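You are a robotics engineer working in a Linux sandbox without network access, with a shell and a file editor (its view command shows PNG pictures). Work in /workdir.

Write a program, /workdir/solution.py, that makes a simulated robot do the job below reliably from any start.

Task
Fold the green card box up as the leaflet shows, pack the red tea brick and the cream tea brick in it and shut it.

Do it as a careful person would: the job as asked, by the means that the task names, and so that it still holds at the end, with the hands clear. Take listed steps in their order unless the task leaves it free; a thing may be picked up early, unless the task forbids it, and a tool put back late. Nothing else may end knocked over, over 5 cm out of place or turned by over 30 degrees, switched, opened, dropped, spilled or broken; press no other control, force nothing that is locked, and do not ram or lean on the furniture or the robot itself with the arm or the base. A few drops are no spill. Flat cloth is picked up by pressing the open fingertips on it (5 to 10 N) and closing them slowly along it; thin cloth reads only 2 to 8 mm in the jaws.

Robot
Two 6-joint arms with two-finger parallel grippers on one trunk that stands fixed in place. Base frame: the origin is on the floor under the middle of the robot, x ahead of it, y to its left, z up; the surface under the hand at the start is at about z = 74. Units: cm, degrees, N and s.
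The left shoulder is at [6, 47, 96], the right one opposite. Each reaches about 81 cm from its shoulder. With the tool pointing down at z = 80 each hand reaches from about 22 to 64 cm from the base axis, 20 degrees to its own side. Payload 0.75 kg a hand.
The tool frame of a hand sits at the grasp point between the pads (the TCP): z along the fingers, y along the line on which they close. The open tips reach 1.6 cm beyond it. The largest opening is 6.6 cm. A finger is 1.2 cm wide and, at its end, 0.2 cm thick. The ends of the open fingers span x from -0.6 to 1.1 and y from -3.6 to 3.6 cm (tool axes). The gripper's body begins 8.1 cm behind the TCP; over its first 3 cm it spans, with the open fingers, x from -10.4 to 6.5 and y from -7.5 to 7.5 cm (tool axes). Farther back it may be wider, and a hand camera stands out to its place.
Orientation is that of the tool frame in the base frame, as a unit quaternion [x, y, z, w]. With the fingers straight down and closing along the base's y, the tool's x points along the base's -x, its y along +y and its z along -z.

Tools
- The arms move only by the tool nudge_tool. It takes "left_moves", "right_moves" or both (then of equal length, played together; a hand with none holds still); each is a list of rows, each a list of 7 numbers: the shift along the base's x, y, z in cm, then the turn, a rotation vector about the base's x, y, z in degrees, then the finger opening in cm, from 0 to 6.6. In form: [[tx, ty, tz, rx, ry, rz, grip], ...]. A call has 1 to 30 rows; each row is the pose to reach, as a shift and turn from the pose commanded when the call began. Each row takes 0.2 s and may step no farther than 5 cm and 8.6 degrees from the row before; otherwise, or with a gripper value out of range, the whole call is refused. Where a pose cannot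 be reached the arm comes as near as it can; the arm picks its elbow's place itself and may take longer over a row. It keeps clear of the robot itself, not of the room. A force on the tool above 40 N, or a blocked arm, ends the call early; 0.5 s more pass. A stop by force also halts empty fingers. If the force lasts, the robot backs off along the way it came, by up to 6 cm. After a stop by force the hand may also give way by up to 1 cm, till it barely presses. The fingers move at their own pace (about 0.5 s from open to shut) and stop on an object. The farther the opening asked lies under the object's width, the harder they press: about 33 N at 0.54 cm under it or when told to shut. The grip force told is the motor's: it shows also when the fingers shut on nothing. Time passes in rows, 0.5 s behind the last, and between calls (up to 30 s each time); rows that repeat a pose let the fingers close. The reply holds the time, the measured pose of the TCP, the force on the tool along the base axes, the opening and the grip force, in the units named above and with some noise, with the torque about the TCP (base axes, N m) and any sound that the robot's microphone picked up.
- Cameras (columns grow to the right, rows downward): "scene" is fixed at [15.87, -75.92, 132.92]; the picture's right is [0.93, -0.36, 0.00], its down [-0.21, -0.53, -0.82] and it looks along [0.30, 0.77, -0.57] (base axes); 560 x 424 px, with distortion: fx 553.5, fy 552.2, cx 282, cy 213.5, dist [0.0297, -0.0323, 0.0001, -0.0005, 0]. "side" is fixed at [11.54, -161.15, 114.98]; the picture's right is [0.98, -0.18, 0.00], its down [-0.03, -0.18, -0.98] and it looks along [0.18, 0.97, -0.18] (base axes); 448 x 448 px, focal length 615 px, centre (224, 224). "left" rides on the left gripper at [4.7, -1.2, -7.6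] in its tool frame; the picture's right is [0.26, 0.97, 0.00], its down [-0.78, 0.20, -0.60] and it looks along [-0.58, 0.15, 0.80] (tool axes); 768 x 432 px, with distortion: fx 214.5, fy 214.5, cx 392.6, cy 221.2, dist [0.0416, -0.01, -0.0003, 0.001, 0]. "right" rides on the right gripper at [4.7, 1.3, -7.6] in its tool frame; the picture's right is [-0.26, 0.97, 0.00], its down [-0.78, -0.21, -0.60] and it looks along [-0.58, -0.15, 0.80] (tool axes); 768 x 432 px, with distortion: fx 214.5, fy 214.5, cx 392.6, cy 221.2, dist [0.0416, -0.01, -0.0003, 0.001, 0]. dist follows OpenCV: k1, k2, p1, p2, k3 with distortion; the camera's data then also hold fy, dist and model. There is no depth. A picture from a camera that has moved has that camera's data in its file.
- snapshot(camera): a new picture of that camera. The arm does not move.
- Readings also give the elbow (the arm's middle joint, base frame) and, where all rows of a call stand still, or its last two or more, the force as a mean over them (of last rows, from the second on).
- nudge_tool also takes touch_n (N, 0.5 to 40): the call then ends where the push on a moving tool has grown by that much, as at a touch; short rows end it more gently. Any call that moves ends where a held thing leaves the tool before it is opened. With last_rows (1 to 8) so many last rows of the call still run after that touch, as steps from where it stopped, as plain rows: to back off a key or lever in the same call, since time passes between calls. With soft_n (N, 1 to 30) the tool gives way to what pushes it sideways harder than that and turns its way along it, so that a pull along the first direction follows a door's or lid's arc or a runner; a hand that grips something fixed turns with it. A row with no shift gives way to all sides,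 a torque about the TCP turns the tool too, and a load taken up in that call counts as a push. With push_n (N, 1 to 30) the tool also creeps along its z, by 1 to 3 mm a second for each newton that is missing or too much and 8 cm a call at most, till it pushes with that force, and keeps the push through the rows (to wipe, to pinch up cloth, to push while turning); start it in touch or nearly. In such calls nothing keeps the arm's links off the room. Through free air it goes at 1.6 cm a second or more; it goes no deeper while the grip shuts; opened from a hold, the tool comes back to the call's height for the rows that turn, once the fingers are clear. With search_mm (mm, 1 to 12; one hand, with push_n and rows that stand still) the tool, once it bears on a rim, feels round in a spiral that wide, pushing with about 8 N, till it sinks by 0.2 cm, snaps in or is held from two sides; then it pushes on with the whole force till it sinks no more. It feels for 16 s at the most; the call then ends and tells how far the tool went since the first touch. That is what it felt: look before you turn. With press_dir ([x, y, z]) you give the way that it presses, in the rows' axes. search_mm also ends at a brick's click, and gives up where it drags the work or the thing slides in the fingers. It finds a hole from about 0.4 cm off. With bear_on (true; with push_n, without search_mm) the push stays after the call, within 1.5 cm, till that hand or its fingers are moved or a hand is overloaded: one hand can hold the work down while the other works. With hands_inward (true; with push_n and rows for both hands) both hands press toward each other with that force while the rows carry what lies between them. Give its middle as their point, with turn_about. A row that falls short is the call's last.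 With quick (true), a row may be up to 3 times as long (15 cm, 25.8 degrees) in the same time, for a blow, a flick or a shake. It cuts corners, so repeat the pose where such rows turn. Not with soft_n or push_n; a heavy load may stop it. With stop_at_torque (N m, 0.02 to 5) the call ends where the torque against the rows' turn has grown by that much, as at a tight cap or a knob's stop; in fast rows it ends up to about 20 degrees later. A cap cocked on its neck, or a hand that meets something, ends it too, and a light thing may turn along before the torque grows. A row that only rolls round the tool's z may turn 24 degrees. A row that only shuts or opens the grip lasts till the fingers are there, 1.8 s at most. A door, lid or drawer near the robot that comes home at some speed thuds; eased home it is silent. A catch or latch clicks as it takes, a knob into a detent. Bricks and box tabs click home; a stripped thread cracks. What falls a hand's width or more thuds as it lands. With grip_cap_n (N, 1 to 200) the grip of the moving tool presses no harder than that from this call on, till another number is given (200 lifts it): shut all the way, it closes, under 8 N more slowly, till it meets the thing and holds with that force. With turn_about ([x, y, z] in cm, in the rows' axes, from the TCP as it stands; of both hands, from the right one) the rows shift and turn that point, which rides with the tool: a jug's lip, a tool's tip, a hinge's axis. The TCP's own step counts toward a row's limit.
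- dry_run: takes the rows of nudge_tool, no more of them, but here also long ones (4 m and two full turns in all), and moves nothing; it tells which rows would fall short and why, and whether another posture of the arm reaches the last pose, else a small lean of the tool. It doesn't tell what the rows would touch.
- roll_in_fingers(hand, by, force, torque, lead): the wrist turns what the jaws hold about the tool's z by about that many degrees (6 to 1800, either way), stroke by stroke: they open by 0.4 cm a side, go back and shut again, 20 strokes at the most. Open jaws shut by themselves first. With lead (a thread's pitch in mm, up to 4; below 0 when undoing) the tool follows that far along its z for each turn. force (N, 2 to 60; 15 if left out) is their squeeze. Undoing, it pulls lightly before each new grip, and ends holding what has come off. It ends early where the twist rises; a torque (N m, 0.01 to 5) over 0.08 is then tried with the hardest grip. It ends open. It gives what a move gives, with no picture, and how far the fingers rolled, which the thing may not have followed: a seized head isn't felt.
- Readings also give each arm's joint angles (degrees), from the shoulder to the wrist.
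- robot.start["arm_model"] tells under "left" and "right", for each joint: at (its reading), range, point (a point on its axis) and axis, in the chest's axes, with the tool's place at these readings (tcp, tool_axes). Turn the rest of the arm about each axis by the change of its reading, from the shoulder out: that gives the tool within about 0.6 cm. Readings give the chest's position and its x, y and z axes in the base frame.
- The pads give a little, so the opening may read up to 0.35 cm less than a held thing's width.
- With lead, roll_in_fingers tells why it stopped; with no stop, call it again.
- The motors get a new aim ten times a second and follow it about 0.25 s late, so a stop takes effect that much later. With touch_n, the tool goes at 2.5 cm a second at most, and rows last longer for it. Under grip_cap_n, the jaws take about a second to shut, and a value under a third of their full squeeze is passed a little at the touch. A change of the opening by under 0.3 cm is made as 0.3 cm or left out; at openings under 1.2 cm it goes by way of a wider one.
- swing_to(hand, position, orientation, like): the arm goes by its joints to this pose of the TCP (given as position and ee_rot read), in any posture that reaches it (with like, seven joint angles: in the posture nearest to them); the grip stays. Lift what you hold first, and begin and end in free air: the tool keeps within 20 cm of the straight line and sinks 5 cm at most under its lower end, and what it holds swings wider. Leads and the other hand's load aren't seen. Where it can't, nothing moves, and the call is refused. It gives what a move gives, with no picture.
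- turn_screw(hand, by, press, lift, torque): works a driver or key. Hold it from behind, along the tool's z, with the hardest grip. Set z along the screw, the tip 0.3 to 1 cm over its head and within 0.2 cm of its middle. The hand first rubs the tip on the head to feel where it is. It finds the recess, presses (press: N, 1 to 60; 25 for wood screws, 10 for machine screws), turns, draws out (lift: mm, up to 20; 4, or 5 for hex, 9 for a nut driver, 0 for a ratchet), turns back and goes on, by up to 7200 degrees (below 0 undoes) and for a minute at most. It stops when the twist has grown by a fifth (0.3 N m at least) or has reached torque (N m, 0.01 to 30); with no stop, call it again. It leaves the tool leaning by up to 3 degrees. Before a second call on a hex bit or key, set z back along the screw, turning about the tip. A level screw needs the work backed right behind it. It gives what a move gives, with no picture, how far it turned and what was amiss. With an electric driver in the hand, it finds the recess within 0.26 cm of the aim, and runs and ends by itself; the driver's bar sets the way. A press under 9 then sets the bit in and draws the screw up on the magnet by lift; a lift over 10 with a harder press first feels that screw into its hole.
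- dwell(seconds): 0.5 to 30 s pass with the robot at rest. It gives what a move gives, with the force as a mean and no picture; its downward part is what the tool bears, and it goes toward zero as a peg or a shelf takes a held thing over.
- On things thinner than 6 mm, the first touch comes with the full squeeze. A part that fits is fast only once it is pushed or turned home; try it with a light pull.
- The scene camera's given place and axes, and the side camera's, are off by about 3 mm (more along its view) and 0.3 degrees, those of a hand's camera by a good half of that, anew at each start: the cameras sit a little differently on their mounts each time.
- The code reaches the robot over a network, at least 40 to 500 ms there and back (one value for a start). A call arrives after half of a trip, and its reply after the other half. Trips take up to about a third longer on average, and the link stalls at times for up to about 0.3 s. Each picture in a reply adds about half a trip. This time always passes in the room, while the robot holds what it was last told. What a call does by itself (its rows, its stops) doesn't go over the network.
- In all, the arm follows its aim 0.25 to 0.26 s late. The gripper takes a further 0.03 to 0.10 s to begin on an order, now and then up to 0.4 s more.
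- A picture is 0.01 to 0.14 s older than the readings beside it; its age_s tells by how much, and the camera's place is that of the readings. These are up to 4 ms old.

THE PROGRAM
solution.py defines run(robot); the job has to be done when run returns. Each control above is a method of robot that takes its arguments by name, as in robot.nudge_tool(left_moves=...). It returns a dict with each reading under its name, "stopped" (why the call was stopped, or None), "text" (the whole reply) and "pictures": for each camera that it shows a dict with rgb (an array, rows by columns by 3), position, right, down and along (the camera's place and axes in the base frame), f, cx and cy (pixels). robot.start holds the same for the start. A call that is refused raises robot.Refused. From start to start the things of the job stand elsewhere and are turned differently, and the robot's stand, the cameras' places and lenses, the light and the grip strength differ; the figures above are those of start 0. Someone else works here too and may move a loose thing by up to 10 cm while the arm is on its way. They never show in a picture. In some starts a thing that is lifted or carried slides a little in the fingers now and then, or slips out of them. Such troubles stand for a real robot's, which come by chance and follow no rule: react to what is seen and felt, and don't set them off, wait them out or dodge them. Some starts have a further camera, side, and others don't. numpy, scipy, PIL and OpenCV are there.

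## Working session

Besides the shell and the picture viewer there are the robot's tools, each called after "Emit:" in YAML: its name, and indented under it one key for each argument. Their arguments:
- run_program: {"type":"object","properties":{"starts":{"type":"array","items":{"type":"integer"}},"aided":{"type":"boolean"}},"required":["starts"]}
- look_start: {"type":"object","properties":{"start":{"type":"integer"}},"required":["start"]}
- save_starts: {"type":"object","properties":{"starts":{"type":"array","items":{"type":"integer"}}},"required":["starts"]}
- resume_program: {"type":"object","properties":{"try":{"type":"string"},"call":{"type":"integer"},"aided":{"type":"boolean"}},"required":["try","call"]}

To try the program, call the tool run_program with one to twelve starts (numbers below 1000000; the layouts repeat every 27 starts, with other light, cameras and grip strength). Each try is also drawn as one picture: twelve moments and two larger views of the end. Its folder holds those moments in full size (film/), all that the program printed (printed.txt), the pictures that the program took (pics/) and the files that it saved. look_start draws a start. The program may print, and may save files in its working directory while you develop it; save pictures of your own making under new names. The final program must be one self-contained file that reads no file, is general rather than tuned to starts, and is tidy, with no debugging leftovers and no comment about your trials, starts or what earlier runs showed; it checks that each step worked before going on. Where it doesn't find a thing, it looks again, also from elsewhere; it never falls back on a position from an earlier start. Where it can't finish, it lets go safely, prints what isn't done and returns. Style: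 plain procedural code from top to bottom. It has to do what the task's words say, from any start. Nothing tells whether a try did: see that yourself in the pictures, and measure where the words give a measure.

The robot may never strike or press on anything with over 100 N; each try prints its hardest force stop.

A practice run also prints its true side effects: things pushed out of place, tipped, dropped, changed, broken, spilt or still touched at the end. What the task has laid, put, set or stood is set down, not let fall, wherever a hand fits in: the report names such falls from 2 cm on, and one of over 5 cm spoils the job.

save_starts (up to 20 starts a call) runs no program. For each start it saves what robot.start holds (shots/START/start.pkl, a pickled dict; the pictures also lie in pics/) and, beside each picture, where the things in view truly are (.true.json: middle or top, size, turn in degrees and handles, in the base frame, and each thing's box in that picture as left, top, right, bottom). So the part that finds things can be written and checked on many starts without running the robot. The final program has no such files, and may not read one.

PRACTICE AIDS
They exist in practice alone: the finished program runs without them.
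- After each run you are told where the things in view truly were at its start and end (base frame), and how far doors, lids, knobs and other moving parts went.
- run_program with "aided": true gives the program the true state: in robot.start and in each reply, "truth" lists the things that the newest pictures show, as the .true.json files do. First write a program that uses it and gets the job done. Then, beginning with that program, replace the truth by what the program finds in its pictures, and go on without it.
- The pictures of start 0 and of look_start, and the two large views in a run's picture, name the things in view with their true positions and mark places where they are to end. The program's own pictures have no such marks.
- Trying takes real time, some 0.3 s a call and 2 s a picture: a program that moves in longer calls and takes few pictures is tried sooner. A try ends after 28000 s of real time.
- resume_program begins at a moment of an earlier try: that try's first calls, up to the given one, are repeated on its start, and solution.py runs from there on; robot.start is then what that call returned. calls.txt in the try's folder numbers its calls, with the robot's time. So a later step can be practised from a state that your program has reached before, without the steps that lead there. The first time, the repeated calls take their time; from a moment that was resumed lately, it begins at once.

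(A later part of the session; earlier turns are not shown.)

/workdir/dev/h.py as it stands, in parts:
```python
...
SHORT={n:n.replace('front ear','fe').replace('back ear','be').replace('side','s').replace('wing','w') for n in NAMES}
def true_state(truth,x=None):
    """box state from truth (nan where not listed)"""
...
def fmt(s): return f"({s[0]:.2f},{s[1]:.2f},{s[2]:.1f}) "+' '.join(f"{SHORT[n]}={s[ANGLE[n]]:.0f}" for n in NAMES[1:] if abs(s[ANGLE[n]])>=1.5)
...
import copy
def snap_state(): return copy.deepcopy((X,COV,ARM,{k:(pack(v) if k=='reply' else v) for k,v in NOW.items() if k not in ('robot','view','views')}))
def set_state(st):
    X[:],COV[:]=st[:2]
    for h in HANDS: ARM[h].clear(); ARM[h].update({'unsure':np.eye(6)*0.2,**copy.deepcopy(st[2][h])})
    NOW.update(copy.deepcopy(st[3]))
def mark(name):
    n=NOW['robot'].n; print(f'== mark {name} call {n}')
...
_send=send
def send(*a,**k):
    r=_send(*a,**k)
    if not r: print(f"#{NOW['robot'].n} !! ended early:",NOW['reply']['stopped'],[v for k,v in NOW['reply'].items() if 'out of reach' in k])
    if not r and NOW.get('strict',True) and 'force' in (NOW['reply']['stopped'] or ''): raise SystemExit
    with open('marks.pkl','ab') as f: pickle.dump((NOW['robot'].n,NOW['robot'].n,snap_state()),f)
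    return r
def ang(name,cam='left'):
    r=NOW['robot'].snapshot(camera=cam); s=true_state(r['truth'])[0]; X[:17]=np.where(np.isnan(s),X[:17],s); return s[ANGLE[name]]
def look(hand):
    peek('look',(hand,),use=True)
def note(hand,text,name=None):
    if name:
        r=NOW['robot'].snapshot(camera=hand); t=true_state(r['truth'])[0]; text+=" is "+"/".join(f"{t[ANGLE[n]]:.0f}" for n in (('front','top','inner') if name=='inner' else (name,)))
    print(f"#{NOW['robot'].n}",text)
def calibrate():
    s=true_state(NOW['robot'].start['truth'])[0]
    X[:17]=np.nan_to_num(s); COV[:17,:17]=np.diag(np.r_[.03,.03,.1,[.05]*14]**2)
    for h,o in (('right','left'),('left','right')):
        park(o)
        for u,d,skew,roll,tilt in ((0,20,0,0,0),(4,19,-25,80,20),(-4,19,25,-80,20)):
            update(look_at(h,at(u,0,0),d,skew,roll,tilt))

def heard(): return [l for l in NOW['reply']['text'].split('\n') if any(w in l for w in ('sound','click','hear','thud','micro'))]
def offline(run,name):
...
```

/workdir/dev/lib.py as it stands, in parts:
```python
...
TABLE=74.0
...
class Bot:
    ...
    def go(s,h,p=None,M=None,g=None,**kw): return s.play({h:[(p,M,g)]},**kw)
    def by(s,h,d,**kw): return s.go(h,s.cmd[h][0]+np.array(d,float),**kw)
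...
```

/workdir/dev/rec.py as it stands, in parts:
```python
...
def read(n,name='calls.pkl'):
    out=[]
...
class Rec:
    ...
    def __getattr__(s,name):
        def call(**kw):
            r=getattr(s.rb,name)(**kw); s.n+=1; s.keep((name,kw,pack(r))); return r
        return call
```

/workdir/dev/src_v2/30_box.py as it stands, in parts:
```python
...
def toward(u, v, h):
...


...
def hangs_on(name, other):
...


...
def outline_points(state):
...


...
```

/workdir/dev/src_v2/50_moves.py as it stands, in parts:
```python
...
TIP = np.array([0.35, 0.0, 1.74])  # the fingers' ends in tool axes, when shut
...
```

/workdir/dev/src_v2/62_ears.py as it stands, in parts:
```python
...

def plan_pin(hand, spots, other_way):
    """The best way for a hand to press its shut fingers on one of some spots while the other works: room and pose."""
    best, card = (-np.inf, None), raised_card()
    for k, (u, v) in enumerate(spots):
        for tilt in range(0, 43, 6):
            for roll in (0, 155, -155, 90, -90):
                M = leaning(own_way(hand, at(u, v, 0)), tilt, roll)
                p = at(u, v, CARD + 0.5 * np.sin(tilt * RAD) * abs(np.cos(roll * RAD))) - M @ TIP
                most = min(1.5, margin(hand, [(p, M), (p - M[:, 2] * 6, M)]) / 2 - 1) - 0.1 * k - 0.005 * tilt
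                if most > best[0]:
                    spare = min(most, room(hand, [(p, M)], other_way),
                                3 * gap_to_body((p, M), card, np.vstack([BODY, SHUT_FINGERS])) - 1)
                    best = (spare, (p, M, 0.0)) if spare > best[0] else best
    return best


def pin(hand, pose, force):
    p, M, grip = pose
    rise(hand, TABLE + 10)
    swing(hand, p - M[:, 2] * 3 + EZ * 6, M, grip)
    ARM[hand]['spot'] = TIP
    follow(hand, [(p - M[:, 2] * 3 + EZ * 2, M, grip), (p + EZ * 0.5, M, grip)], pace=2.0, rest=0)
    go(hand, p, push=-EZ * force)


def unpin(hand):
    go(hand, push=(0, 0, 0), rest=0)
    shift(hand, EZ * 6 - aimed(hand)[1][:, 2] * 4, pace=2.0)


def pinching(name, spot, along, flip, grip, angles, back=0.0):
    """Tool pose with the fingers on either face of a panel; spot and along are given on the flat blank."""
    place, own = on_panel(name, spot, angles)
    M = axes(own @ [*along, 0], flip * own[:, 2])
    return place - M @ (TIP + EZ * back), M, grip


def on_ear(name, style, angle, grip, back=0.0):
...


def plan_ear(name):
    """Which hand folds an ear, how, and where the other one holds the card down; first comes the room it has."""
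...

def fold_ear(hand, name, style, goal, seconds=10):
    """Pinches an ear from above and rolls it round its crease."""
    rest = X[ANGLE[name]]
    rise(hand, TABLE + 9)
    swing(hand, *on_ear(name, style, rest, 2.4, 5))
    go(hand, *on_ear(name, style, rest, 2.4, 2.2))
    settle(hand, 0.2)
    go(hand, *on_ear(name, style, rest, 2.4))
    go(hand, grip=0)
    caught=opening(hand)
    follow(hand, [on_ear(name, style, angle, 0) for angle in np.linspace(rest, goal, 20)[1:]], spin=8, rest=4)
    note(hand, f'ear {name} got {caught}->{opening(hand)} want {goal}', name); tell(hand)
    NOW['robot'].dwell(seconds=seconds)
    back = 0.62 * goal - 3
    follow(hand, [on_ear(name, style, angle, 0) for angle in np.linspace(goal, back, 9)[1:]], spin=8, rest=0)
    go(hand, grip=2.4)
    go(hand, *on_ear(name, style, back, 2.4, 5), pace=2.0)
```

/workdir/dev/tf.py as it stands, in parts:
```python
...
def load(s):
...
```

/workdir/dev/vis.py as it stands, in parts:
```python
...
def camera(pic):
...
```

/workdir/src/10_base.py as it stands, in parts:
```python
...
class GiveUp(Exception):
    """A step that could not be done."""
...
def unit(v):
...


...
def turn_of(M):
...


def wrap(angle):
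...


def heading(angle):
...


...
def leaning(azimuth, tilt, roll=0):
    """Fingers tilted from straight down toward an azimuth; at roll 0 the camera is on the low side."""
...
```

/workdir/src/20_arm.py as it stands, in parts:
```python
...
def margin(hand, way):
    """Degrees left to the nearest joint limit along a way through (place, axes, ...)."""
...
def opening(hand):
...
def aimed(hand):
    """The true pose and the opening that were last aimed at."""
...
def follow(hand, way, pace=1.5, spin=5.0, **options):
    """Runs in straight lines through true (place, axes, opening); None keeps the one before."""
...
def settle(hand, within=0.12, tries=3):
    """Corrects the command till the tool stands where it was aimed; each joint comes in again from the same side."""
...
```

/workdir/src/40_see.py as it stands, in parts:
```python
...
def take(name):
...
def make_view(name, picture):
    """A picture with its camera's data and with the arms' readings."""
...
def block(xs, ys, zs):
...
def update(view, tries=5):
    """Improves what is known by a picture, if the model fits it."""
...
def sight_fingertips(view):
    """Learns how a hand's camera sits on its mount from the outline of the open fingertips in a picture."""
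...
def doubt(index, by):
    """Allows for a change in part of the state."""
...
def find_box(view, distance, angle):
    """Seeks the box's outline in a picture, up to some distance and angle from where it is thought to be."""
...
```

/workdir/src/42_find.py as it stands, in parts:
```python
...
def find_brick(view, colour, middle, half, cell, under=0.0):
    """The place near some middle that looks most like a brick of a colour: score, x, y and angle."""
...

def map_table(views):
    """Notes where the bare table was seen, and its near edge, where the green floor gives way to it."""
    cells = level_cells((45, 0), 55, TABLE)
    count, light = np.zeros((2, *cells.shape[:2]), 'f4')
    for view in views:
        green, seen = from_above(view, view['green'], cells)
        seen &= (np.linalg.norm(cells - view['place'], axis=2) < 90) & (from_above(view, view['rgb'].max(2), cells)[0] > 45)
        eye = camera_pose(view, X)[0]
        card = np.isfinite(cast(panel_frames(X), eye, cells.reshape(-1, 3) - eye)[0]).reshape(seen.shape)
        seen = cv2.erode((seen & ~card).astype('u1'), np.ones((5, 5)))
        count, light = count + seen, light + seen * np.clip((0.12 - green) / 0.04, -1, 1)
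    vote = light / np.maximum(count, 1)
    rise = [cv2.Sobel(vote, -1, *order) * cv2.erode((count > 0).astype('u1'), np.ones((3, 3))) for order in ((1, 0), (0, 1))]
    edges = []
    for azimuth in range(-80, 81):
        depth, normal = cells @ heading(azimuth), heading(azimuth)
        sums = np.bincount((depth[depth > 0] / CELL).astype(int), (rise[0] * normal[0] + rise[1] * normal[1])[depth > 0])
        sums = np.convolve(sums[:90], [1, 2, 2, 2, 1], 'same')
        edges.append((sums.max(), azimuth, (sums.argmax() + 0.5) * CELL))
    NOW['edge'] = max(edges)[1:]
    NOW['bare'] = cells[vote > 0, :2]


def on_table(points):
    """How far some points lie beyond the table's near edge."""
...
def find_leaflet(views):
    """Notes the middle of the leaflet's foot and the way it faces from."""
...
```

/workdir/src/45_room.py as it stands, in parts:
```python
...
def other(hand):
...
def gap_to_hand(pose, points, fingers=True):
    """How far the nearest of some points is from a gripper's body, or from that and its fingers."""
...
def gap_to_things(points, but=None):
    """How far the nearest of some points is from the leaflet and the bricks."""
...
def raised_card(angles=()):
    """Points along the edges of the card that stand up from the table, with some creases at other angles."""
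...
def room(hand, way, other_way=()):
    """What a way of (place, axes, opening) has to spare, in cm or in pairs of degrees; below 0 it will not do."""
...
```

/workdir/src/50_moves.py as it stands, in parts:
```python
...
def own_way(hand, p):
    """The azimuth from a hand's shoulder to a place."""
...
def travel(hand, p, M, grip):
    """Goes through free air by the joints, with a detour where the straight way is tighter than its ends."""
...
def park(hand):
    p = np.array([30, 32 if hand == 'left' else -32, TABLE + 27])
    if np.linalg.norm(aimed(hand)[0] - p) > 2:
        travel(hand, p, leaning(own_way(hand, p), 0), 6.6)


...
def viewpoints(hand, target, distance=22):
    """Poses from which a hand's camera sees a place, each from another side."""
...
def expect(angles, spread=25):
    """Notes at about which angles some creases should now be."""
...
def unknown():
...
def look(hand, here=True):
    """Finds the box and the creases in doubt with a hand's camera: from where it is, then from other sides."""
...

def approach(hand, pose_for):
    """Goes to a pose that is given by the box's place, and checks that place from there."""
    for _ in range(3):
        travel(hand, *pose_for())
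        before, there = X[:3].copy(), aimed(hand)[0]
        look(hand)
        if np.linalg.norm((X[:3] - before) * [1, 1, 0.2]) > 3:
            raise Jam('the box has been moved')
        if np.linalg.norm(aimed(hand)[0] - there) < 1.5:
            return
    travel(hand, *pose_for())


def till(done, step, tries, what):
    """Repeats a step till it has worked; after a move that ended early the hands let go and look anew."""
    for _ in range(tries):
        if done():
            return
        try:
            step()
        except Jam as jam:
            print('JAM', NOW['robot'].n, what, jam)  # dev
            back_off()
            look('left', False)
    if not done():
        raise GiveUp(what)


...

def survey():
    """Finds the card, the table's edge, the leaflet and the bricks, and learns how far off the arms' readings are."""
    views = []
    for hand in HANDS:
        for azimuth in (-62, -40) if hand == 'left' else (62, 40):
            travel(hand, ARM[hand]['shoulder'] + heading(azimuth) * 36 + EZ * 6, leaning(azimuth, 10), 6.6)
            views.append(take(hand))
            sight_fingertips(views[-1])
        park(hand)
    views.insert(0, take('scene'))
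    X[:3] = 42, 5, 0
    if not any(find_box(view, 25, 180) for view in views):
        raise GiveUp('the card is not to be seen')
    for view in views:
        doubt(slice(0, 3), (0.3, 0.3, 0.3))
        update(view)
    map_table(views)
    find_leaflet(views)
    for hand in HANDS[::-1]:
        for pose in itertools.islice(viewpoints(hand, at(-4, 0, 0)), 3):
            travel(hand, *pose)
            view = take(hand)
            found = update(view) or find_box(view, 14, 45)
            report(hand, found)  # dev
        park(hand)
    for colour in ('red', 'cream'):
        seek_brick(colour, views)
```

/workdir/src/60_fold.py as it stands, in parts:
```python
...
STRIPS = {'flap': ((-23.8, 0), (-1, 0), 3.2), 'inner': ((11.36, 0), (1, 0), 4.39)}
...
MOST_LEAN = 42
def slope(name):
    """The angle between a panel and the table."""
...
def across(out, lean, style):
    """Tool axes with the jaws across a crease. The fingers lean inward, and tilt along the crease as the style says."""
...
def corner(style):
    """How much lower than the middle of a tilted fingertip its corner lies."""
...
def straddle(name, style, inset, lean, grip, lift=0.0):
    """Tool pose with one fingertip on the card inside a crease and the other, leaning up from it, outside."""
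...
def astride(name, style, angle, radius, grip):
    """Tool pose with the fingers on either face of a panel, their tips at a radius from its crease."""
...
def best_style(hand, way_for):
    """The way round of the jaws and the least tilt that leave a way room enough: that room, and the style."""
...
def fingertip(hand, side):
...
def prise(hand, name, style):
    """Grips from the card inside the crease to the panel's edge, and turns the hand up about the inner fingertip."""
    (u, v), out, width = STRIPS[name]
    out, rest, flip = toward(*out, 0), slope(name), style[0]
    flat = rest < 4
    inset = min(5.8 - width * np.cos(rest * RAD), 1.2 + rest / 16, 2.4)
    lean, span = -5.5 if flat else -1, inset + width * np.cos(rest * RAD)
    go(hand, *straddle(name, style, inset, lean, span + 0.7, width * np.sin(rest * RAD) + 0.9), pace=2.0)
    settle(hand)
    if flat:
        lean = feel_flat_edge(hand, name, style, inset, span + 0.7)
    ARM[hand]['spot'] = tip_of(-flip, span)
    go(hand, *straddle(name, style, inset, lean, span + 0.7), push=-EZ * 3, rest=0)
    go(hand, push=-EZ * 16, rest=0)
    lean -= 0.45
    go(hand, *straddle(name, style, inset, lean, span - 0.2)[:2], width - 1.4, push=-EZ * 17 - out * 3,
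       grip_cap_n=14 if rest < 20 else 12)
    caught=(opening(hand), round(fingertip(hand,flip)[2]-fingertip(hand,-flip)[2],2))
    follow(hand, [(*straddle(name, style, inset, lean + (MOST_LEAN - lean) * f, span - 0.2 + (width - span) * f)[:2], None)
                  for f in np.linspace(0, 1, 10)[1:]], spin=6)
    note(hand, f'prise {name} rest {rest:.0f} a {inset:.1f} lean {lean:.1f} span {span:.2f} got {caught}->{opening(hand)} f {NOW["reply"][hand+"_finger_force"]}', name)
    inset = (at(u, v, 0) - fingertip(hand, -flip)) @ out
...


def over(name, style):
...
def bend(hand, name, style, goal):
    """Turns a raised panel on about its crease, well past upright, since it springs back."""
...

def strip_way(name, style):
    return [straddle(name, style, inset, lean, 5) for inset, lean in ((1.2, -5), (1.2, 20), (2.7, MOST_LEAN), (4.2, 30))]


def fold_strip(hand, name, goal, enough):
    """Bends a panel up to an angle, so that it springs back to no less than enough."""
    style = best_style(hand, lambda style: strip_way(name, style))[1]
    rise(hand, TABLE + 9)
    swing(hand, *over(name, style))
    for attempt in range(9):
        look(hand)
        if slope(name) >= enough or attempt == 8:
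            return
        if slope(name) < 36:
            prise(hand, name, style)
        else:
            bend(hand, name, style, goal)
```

```bash
cd /workdir && python - <<'E'
def sub(f,a,b,n=1):
    s=open(f).read(); assert a in s,(f,a); open(f,'w').write(s.replace(a,b) if n==0 else s.replace(a,b,n))
def cut(f,a,b,new):
    s=open(f).read(); i=s.index(a); j=s.index(b,i+1) if b else len(s); open(f,'w').write(s[:i]+new+s[j:])
cut('src/50_moves.py','def approach','def till','''def is_at(hand, pose):
    p, M, _ = aimed(hand)
    return np.linalg.norm(p - pose[0]) < 1.5 and np.linalg.norm(turn_of(M @ pose[1].T)) < 5


def approach(hand, pose_for):
    """Goes to a pose that is given by the box's place, and checks that place from there."""
    if not is_at(hand, pose_for()):
        travel(hand, *pose_for())
        before = X[:3].copy()
        look(hand)
        if apart(X[:3], before) > 3:
            raise Jam('the box has been moved')
    if not is_at(hand, pose_for()):
        travel(hand, *pose_for())


''')
cut('src/50_moves.py','def survey',None,'''def overview():
    """Pictures of the whole table, from both hands and from the fixed camera."""
    views = []
    park('right')
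    for hand, side in zip(HANDS, (-1, 1)):
        for azimuth in (62 * side, 40 * side):
            travel(hand, ARM[hand]['shoulder'] + heading(azimuth) * 36 + EZ * 6, leaning(azimuth, 10), 6.6)
            views.append(take(hand))
        park(hand)
    return [take('scene')] + views


def survey():
    """Finds the card, the table's edge, the leaflet and the bricks, and learns how far off the arms' readings are."""
    views = overview()
    for view in views[1:]:
        sight_fingertips(view)
    X[:3] = USUAL
    if not any(find_box(view, 25, 180) for view in views):
        raise GiveUp('the card is not to be seen')
    for view in views:
        doubt(slice(0, 3), 0.3)
        update(view)
    for hand in HANDS[::-1]:
        map_table(views)
        find_leaflet(views)
        for pose in itertools.islice(viewpoints(hand, at(-4, 0, 0)), 3):
            travel(hand, *pose)
            view = take(hand)
            found = update(view) or find_box(view, 14, 45)
            report(hand, found)  # dev
        park(hand)
    for colour in ('red', 'cream'):
        seek_brick(colour, views)
''')
sub('src/50_moves.py','''    if np.linalg.norm(aimed(hand)[0] - p) > 2:
        travel(hand, p, leaning(own_way(hand, p), 0), 6.6)''','''    pose = p, leaning(own_way(hand, p), 0), 6.6
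    if not is_at(hand, pose):
        travel(hand, *pose)''')
sub('src/60_fold.py',"    caught=(opening(hand), round(fingertip(hand,flip)[2]-fingertip(hand,-flip)[2],2))\n","    caught=(opening(hand), round(float(fingertip(hand,flip)[2]-fingertip(hand,-flip)[2]),2))  # dev\n")
s=open('src/60_fold.py').read().split('\n')
open('src/60_fold.py','w').write('\n'.join(l+'  # dev' if l.lstrip().startswith('note(') else l for l in s))
cut('src/60_fold.py','def strip_way',None,'''def strip_way(name, style):
    return [straddle(name, style, inset, lean, 5) for inset, lean in ((1.2, -5), (1.2, 20), (2.7, MOST_LEAN), (4.2, 30))]


def plan_strip(name):
    """The room there is for folding a panel up, and the style and the hand that have most."""
    (u, v), out, width = STRIPS[name]
    landing = at(u, v, 0) + np.outer((-4.5, width + 1.2), toward(*out, 0))
    ground = min(on_table(landing).min(), gap_to_things(landing[1:]) - 1)
    if ground < 0:
        return ground, None, None
    plans = [(*best_style(hand, lambda style: strip_way(name, style)), hand) for hand in HANDS]
    spare, style, hand = max(plans, key=lambda plan: plan[0])
    return min(spare, ground + 0.5), style, hand


def work_strip(name, goal):
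    """Lifts a panel, or bends it on to a goal once it stands high enough for that."""
    arrange(lambda: plan_strip(name)[0], (44, 9, -65) if hangs_on(name, 'lid') else (40, 13, -50))
    _, style, hand = plan_strip(name)
    park(other(hand))
    approach(hand, lambda: over(name, style))
    rest = slope(name)
    try:
        if rest < 36:
            prise(hand, name, style)
        else:
            NOW['bends'] += 1
            bend(hand, name, style, goal)
    finally:
        expect({name: 30 if rest < 36 else 0.55 * goal})
    look(hand)


def fold_strip(name, goal, enough):
    """Bends a panel up to a goal, so that it springs back to about enough; each further bend gains less."""
    NOW['bends'] = 0
    till(lambda: slope(name) >= enough + 3 - 3 * NOW['bends'], lambda: work_strip(name, goal), 14, f'the {name} is not up')


def fold_sides():
    for name in sorted(('side+', 'side-'), key=lambda name: -plan_strip(name)[0]):
        fold_strip(name, 150, 78)
''')
cut('src/62_ears.py','def plan_pin','def pinching','''def plan_pin(hand, spots, other_way):
    """The best way for a hand to press its shut fingers on one of some spots while the other works: room and pose."""
    best, card = (-np.inf, None), raised_card()
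    for k, (u, v) in enumerate(spots):
        for tilt, roll in itertools.product(range(0, 43, 6), (0, 155, -155, 90, -90)):
            M = leaning(own_way(hand, at(u, v, 0)), tilt, roll)
            pose = at(u, v, CARD + 0.5 * np.sin(tilt * RAD) * abs(np.cos(roll * RAD))) - M @ TIP, M, 0.0
            most = min(1.5, margin(hand, [pose, drawn_back(pose, 6)]) / 2 - 1, on_table(at(u, v, 0)) - 1)
            most -= 0.1 * k + 0.005 * tilt
            if most > best[0]:
                spare = min(most, room(hand, [pose], other_way), 3 * gap_to_hand(pose, card) - 1)
                best = (spare, pose) if spare > best[0] else best
    return best


def drawn_back(pose, back, up=0.0):
    p, M, grip = pose
    return p - M[:, 2] * back + EZ * up, M, grip


def pin(hand, pose, force):
    travel(hand, *drawn_back(pose, 3, 6))
    ARM[hand]['spot'] = TIP
    follow(hand, [drawn_back(pose, 3, 2), drawn_back(pose, 0, 0.5)], pace=2.0, rest=0)
    go(hand, *pose, push=-EZ * force)


def unpin(hand):
    go(hand, push=(0, 0, 0), rest=0)
    go(hand, *drawn_back(aimed(hand), 4, 6), pace=2.0)


''')
cut('src/62_ears.py','def fold_ear',None,'''def roll_ear(hand, name, style, goal):
    """Pinches an ear from above and rolls it round its crease."""
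    rest = X[ANGLE[name]]
    go(hand, *on_ear(name, style, rest, 2.4, 2.2))
    settle(hand, 0.2)
    go(hand, *on_ear(name, style, rest, 2.4))
    go(hand, grip=0)
    caught=opening(hand)  # dev
    follow(hand, [on_ear(name, style, angle, 0) for angle in np.linspace(rest, goal, 20)[1:]], spin=8, rest=4)
    note(hand, f'ear {name} got {caught}->{opening(hand)} want {goal}', name)  # dev
    NOW['robot'].dwell(seconds=10)
    back = 0.62 * goal - 3
    follow(hand, [on_ear(name, style, angle, 0) for angle in np.linspace(goal, back, 9)[1:]], spin=8, rest=0)
    go(hand, grip=2.4)
    go(hand, *on_ear(name, style, back, 2.4, 5), pace=2.0)


def work_ear(name):
    arrange(lambda: plan_ear(name)[0], (40, 13, -50))
    _, hand, style, pose = plan_ear(name)
    park(hand)
    pin(other(hand), pose, 16)
    approach(hand, lambda: on_ear(name, style, X[ANGLE[name]], 2.4, 5))
    try:
        roll_ear(hand, name, style, 147)
    finally:
        expect({name: 75}, 28)
    NOW['bends'] += 1
    unpin(other(hand))
    look(hand)


def fold_ears():
    for name in ('front ear+', 'back ear+', 'back ear-', 'front ear-'):
        NOW['bends'] = 0
        till(lambda: X[ANGLE[name]] >= 83 - 2 * NOW['bends'], lambda: work_ear(name), 5, f'the {name} is not in')
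''')
cut('src/42_find.py','def map_table','def map_table','') if False else None
E
cat > src/65_carry.py <<'E'
# ---------------------------------------------------------------- moving the box

USUAL = np.array([42, 11, -55.0])  # a pose of the box at which both arms reach it well
STANDS = np.array(block(range(32, 53, 2), range(-5, 20, 2), range(-105, -34, 5)), float)


def apart(a, b):
    """How unlike two poses of the box are, in cm."""
    return np.linalg.norm((np.array(a) - b) * [1, 1, 0.22], axis=-1)


def with_box_at(pose, function, *arguments):
    """What a function would give if the box stood at another pose."""
    own = X[:3].copy()
    X[:3] = pose
    result = function(*arguments)
    X[:3] = own
    return result


def footing():
    """What the box has to spare toward other things, the table's edge and the robot's stand."""
    points = outline_points(X)[::4]
    return min(gap_to_things(points) - 1.5, on_table(at(-4.5, 0, 0)) - 4, points[:, 0].min() - 12,
               points[points[:, 2] > TABLE + 3, 0].min(initial=99) - PLATE[0] - 1.5)


def route(goal):
    """Poses through which the box can slide to a goal without touching anything, if there are such."""
    start, least = X[:3].copy(), min(footing(), 0) - 0.1
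    f = np.linspace(0, 1, int(max(np.linalg.norm((goal - start)[:2]) / 1.5, abs(goal[2] - start[2]) / 5)) + 3)[:, None]
    for aside in sorted(block((0, -3, 3, -7, 7), (0, -3, 3, -7, 7), (0, -12, 12)), key=lambda aside: apart(aside, 0)):
        poses = start + (goal - start) * f + np.sin(np.pi * f) * aside
        if all(with_box_at(pose, footing) > least for pose in poses):
            return poses


def on_side(name, style, radius=2.1, grip=0.0):
    return astride(name, style, X[ANGLE[name]], radius, grip)


def plan_slide(poses):
    """The room there is for sliding the box through some poses, and the style, hand and side that have most."""
    poses = poses[np.linspace(0, len(poses) - 1, 6).astype(int)]
    plans = [(*best_style(hand, lambda style: [with_box_at(pose, on_side, name, style) for pose in poses]), hand, name)
             for hand in HANDS for name in ('side-', 'side+') if X[ANGLE[name]] > 60]
    return max(plans, key=lambda plan: plan[0])


def slide(goal):
    """Takes the box by a raised side and slides it toward a goal, as far as one grip allows."""
    poses = route(goal)
    while poses is not None and len(poses) > 2 and plan_slide(poses)[0] < 0:
        poses = poses[:-2]
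    if poses is None or len(poses) < 3:
        raise GiveUp('the box cannot be moved to where the hands reach it')
    _, style, hand, name = plan_slide(poses)
    print(f'slide {X[:3]} -> {poses[-1]} {hand} {name} {style}')  # dev
    park(other(hand))
    approach(hand, lambda: on_side(name, style, 7.5, 2.6))
    poses = poses + np.linspace(1, 0, len(poses))[:, None] * (X[:3] - poses[0])
    go(hand, *on_side(name, style, 5.2, 2.6))
    settle(hand, 0.3)
    go(hand, *on_side(name, style, grip=2.6))
    go(hand, grip=0)
    follow(hand, [with_box_at(pose, on_side, name, style) for pose in poses[1:]])
    X[:3] = poses[-1]
    go(hand, grip=2.6)
    go(hand, *on_side(name, style, 7.5, 2.6), pace=2.0)
    look(hand)


def pressing(hand, spot, goal):
    """Tool axes with which a hand can press on a spot and draw it to a goal, and the room that it has for that."""
    plans = []
    for tilt, roll in itertools.product(range(0, 41, 4), (0, 160, -160)):
        M = leaning(own_way(hand, spot), tilt, roll)
        way = [(p - M @ TIP + EZ * corner((1, tilt)), M, 2.5) for p in (spot, goal)]
        plans.append((min(room(hand, way + [drawn_back(way[0], 2, 4)]), 1.5) - 0.01 * tilt, way))
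    return max(plans, key=lambda plan: plan[0])


def drag(hand, way):
    """Presses the fingertips on a flat thing and draws it along."""
    park(other(hand))
    travel(hand, *drawn_back(way[0], 2, 4))
    ARM[hand]['spot'] = TIP
    go(hand, *way[0], push=-EZ * 7)
    go(hand, *way[1], push=-EZ * 7 + unit(way[1][0] - way[0][0]) * 2, pace=1.0)
    go(hand, push=(0, 0, 0), rest=0)
    go(hand, *drawn_back(way[1], 2, 4))


def drag_card(need):
    """Draws the card, which has no raised side yet, to the nearest place where a step has room."""
    for step in sorted(block(range(-12, 13, 2), range(-14, 15, 2), [0]), key=np.linalg.norm)[1:]:
        if with_box_at(X[:3] + step, lambda: footing() > 0 and need() > 0.8):
            spot = at(-3, 0, CARD)
            spare, way, hand = max([(*pressing(hand, spot, spot + step), hand) for hand in HANDS], key=lambda plan: plan[0])
            if spare > 0:
                print(f'drag card {step} {hand}')  # dev
                drag(hand, way)
                X[:3] += 0.85 * np.array(step)
                doubt(slice(0, 3), (1, 1, 3))
                return look(hand, False)
    raise GiveUp('the card lies out of reach')


def arrange(need, usual, leeway=np.inf):
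    """Unless a step has room as it is, moves the box to a pose where it has, as near as can be to the usual one."""
    for _ in range(5):
        spare = need()
        if max(X[ANGLE['side+']], X[ANGLE['side-']]) <= 60:
            if spare > 0.2:
                return
            drag_card(need)
            continue
        best, goal = (min(spare + 0.3, 1) - 0.06 * max(apart(X[:3], usual) - leeway, 0) if spare > 0 else -np.inf), None
        for pose in STANDS[np.argsort(apart(STANDS, usual))]:
            cost = 0.15 + 0.06 * apart(pose, usual)
            if 1 - cost <= best:
                break
            if apart(pose, X[:3]) > 2.5 and with_box_at(pose, footing) > 0.5:
                there = with_box_at(pose, need)
                if there > 0.3 and min(there, 1) - cost > best and route(pose) is not None:
                    best, goal = min(there, 1) - cost, pose
        if goal is None:
            break
        slide(goal)
    if need() < 0:
        raise GiveUp('there is no place for the box where the hands have room')
E
cat > src/75_bricks.py <<'E'
# ---------------------------------------------------------------- the tea bricks

BEDS = {'red': -2.6, 'cream': 2.6}  # where the bricks' middles go along u


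def spot_brick(hand, colour, middle):
    """Seeks a brick near some place with a hand's camera, from where that is."""
    view = take(hand)
    for half in (3, 13):
        score, *place = find_brick(view, colour, find_brick(view, colour, middle, half, 0.25)[1:3], 1, 0.1)
        report_brick(colour, score, place)  # dev
        if score > 0.45:
            BRICKS[colour] = np.array(place)
            return True
    return False


def seek_brick(colour, views=()):
    """Picks what looks like a brick in pictures of the whole table, and makes sure of it from close by."""
    BRICKS.pop(colour, None)
    for attempt in range(2):
        guesses = [find_brick(view, colour, (50, 0), 40, 0.25) for view in (views if views and not attempt else overview())]
        for _, x, y, _ in sorted(guesses, key=lambda guess: -guess[0]):
            place = np.array([x, y, TABLE])
            hand = min(HANDS, key=lambda hand: np.linalg.norm(place - ARM[hand]['shoulder']))
            park(other(hand))
            for pose in itertools.islice(viewpoints(hand, place, 20), 1 + attempt):
                travel(hand, *pose)
                if spot_brick(hand, colour, place):
                    return
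    raise GiveUp(f'the {colour} brick is not to be seen')


def on_brick(brick, style, grip, lift=0.0):
    """Tool pose with the fingers on the long sides of a brick (x, y, angle) that is some way above the table."""
    flip, tilt, lean = style
    M = across(heading(brick[2] - 90), lean, (flip, tilt))
    height = 0.4 + corner((flip, tilt)) + abs(np.sin(lean * RAD)) * max(grip, BRICK[1]) / 2
    return np.array([*brick[:2], TABLE + height + lift]) - M @ TIP, M, grip
E
cat >> dev/h.py <<'E'

# ---- new dev hooks
def send(*a,**k):
    try: _send(*a,**k)
    finally:
        with open('marks.pkl','ab') as f: pickle.dump((NOW['robot'].n,NOW['robot'].n,snap_state()),f)
E
python - <<'E'
s=open('/workdir/dev/h.py').read()
i=s.index("def send(*a,**k):\n    r=_send"); j=s.index("def ang(")
s=s[:i]+s[j:]
i=s.index("def look(hand):"); j=s.index("def note(")
s=s[:i]+s[j:]
i=s.index("def calibrate():"); j=s.index("def heard(")
s=s[:i]+s[j:]
s=s.replace("if k not in ('robot','view','views')}))","if k not in ('robot','view','views','bare')},BRICKS))")
s=s.replace("    NOW.update(copy.deepcopy(st[3]))\n","    NOW.update(copy.deepcopy(st[3])); BRICKS.clear(); BRICKS.update(copy.deepcopy(st[4]) if st[4:] else {})\n")
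s=s.replace("def snap_state(): return copy.deepcopy((X,COV,","def snap_state(): return copy.deepcopy((X,COV.astype('f8'),")
s+='''
def report(hand,found):
    tr=NOW['robot'].last.get('truth'); m,n=NOW['fit']; out=f"#{NOW['robot'].n} {hand[0]} {'ok' if found else 'MISS'} {m.sum():.0f}/{n.sum():.0f}"
    if NOW.get('unmet') and found: out+=' unmet '+','.join(SHORT[k] for k in NOW['unmet'])
    if unknown(): out+=' unk '+','.join(SHORT[k] for k in unknown())
    if tr:
        s,t=true_state(tr); d=X[:17]-s; d[2]=wrap(d[2])
        out+=f" d({d[0]:.1f},{d[1]:.1f},{d[2]:.1f}) "+' '.join(f"{SHORT[k]}={s[ANGLE[k]]:.0f}"+(f"[{X[ANGLE[k]]:.0f}]" if abs(d[ANGLE[k]])>2.5 else '') for k in NAMES[1:] if abs(s[ANGLE[k]])>=2 or abs(d[ANGLE[k]])>2.5)
        if t and (t[0]>0 or t[1]>74.25): out+=f' tilt {t}'
    else: out+=' '+fmt(X)
    print(out)
def report_brick(colour,score,place):
    tr=[t for t in NOW['robot'].last.get('truth',[]) if t['name']=='tea brick']; out=f"#{NOW['robot'].n} brick {colour} {score:.2f} {np.array(place).round(1)}"
    if tr:
        t=min(tr,key=lambda t:np.hypot(t['centre'][0]-place[0],t['centre'][1]-place[1])); out+=f" d({place[0]-t['centre'][0]:.1f},{place[1]-t['centre'][1]:.1f},{(place[2]-t['yaw']+90)%180-90:.0f})"
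    print(out)
'''
open('/workdir/dev/h.py','w').write(s)
s=open('/workdir/dev/rec.py').read()
s=s.replace("s.n+=1; s.keep","s.n+=1; s.last=r; s.keep")
open('/workdir/dev/rec.py','w').write(s)
E
cat > dev/world.py <<'E'
from tf import *
import os
def world(s):
    st,th=load(s); T=true_state(th)[0]; X[:17]=np.nan_to_num(T)
    f=f'/workdir/shots/{s}/world.pkl'
    if not os.path.exists(f):
        V=[make_view(c,st['pictures'][c]) for c in ('scene','left','right')]
        map_table(V); find_leaflet(V); pickle.dump((NOW['edge'],NOW['leaflet'],NOW['score']),open(f,'wb'))
    NOW['edge'],NOW['leaflet'],NOW['score']=pickle.load(open(f,'rb'))
    for t in th:
        if t['name']=='tea brick' and not any(np.hypot(b[0]-t['centre'][0],b[1]-t['centre'][1])<1 for b in BRICKS.values()):
            BRICKS['cream' if BRICKS else 'red']=np.array([*t['centre'][:2],t['yaw']%180])
if __name__=='__main__':
    for s in range(27):
        world(s); t0=time.time()
        print(s,X[:3].round(0),np.array(NOW['edge']),NOW['leaflet'][0][:2],NOW['leaflet'][1],round(NOW['score'],1),len(BRICKS),'foot',round(footing(),1),[(n,round(float(p[0]),1),p[1],p[2]) for n in ('side-','side+') for p in [plan_strip(n)]],round(time.time()-t0,2))
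E
cd dev && python world.py
```

```text
0 [45.  8. 75.] [ 2.   28.75] [60.   5.5] 29 1.0 2 foot -5.3 [('side-', -7.3, (1, 0), 'left'), ('side+', -0.8, (-1, 32), 'left')] 0.06
1 [45.  6. 81.] [ 2.   23.75] [64.5  2.5] -19 1.1 2 foot 3.3 [('side-', -4.7, (-1, -32), 'left'), ('side+', 0.7, (1, 32), 'left')] 0.05
2 [48.  7. 57.] [ 0.   24.25] [68.   3.5] 15 2.4 2 foot 0.0 [('side-', -5.1, (-1, 32), 'right'), ('side+', -4.3, (1, -32), 'right')] 0.06
3 [  46.    4. -112.] [ 3.   30.75] [67.  10.5] 12 1.4 2 foot -0.1 [('side-', -0.4, (1, -32), 'right'), ('side+', -1.7, (-1, 32), 'right')] 0.06
4 [  49.    1. -102.] [-4.   26.25] [74.   8.5] -8 1.2 2 foot 2.3 [('side-', -3.5, (-1, -32), 'right'), ('side+', -7.4, (1, 0), 'left')] 0.06
5 [46.  7. 58.] [-2.   28.25] [70. 27.] -11 1.8 2 foot 0.1 [('side-', -1.3, (-1, 32), 'right'), ('side+', -1.3, (1, -32), 'right')] 0.06
6 [ 37.  12. -47.] [46.   25.75] [51.  44.5] 54 1.6 2 foot 0.4 [('side-', -4.5, None, None), ('side+', 1.5, (1, 0), 'left')] 0.02
7 [ 32.  15. -33.] [43.   21.25] [57.5 40. ] 40 1.2 2 foot -5.1 [('side-', -0.2, None, None), ('side+', 1.5, (1, 0), 'left')] 0.02
8 [ 32.  11. -58.] [45.   13.25] [55.5 34. ] 47 1.3 2 foot -0.3 [('side-', -1.0, (-1, -32), 'left'), ('side+', 1.5, (1, 0), 'left')] 0.05
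9 [ 49.  -2. -74.] [ 3.   23.75] [72.   2.5] 4 1.4 2 foot 0.6 [('side-', -2.5, (1, 32), 'left'), ('side+', -7.4, (-1, 0), 'right')] 0.07
10 [ 34.   6. -85.] [-3.   24.25] [70.  17.5] -10 1.9 2 foot 5.3 [('side-', -3.0, None, None), ('side+', 1.5, (1, 0), 'left')] 0.02
11 [  48.   -0. -102.] [ 2.   24.25] [65.5 -3.5] -11 1.4 2 foot 4.0 [('side-', -0.9, (-1, -32), 'right'), ('side+', -6.7, (-1, 32), 'right')] 0.07
12 [ 31.  13. -34.] [47.   17.75] [55.5 34. ] 35 0.8 2 foot -6.0 [('side-', 1.0, (-1, -10), 'left'), ('side+', 1.5, (1, 0), 'left')] 0.05
13 [ 41.   5. -84.] [ 1.   19.75] [60.5  2. ] 3 1.2 2 foot 5.2 [('side-', 1.1, (1, 18), 'left'), ('side+', 1.1, (1, -18), 'left')] 0.05
14 [  36.   -1. -104.] [-1.   19.75] [63. 14.] 11 2.1 2 foot 3.7 [('side-', 0.5, (1, 32), 'left'), ('side+', 1.3, (-1, 10), 'right')] 0.07
15 [ 44.   1. -98.] [ 1.   25.25] [68.  10.5] -3 1.8 2 foot 6.4 [('side-', 0.2, (-1, -32), 'right'), ('side+', -3.8, (-1, 32), 'right')] 0.07
16 [ 40.   9. 113.] [ 1.   23.25] [68.  6.] -11 1.2 2 foot 2.8 [('side-', 1.5, (1, 0), 'left'), ('side+', 1.5, (-1, 0), 'left')] 0.04
17 [38. 22. 85.] [43.   15.75] [46.  38.5] 43 1.5 2 foot -0.5 [('side-', 1.5, (1, 0), 'left'), ('side+', 1.1, (1, 0), 'left')] 0.04
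18 [ 34.   0. -56.] [65.   23.25] [ 81. -14.] 37 0.8 2 foot -10.4 [('side-', -19.8, None, None), ('side+', -6.0, None, None)] 0.0
19 [ 36.  18. -19.] [45.   22.25] [55.5 34. ] 32 1.3 2 foot -3.5 [('side-', 1.5, (-1, 0), 'left'), ('side+', 1.5, (1, 0), 'left')] 0.03
20 [ 41.   9. -76.] [ 0.   24.25] [69.   5.5] -3 1.9 2 foot 7.8 [('side-', 1.3, (-1, 0), 'left'), ('side+', 1.3, (1, -10), 'left')] 0.04
21 [ 37.  22. -67.] [45.   18.75] [49.5 42.5] 41 1.5 2 foot 1.8 [('side-', 1.2, (-1, 0), 'left'), ('side+', 1.5, (1, 0), 'left')] 0.03
22 [ 45.   0. -75.] [ 0.   24.25] [69. 18.] -5 2.1 2 foot 3.3 [('side-', 0.9, (-1, 32), 'left'), ('side+', -1.2, (1, -32), 'left')] 0.07
23 [ 47.   9. -82.] [ 0.   28.75] [74. -1.] 7 1.9 2 foot 10.4 [('side-', 1.0, (1, 25), 'left'), ('side+', -2.1, (1, -25), 'left')] 0.06
24 [ 49.  -3. -65.] [-2.   24.75] [69.5  9. ] -4 2.2 2 foot 2.7 [('side-', -1.7, (1, 32), 'left'), ('side+', -4.3, (1, -32), 'left')] 0.07
25 [  38.   -3. -119.] [ 3.   22.25] [67.   7.5] -11 1.1 2 foot 0.3 [('side-', 1.3, (1, -10), 'right'), ('side+', 1.5, (-1, 0), 'right')] 0.04
26 [ 35.  14. -28.] [49.   17.75] [65.  23.5] 39 0.9 2 foot -3.6 [('side-', 1.5, (-1, 0), 'left'), ('side+', 1.5, (1, 0), 'left')] 0.04
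```

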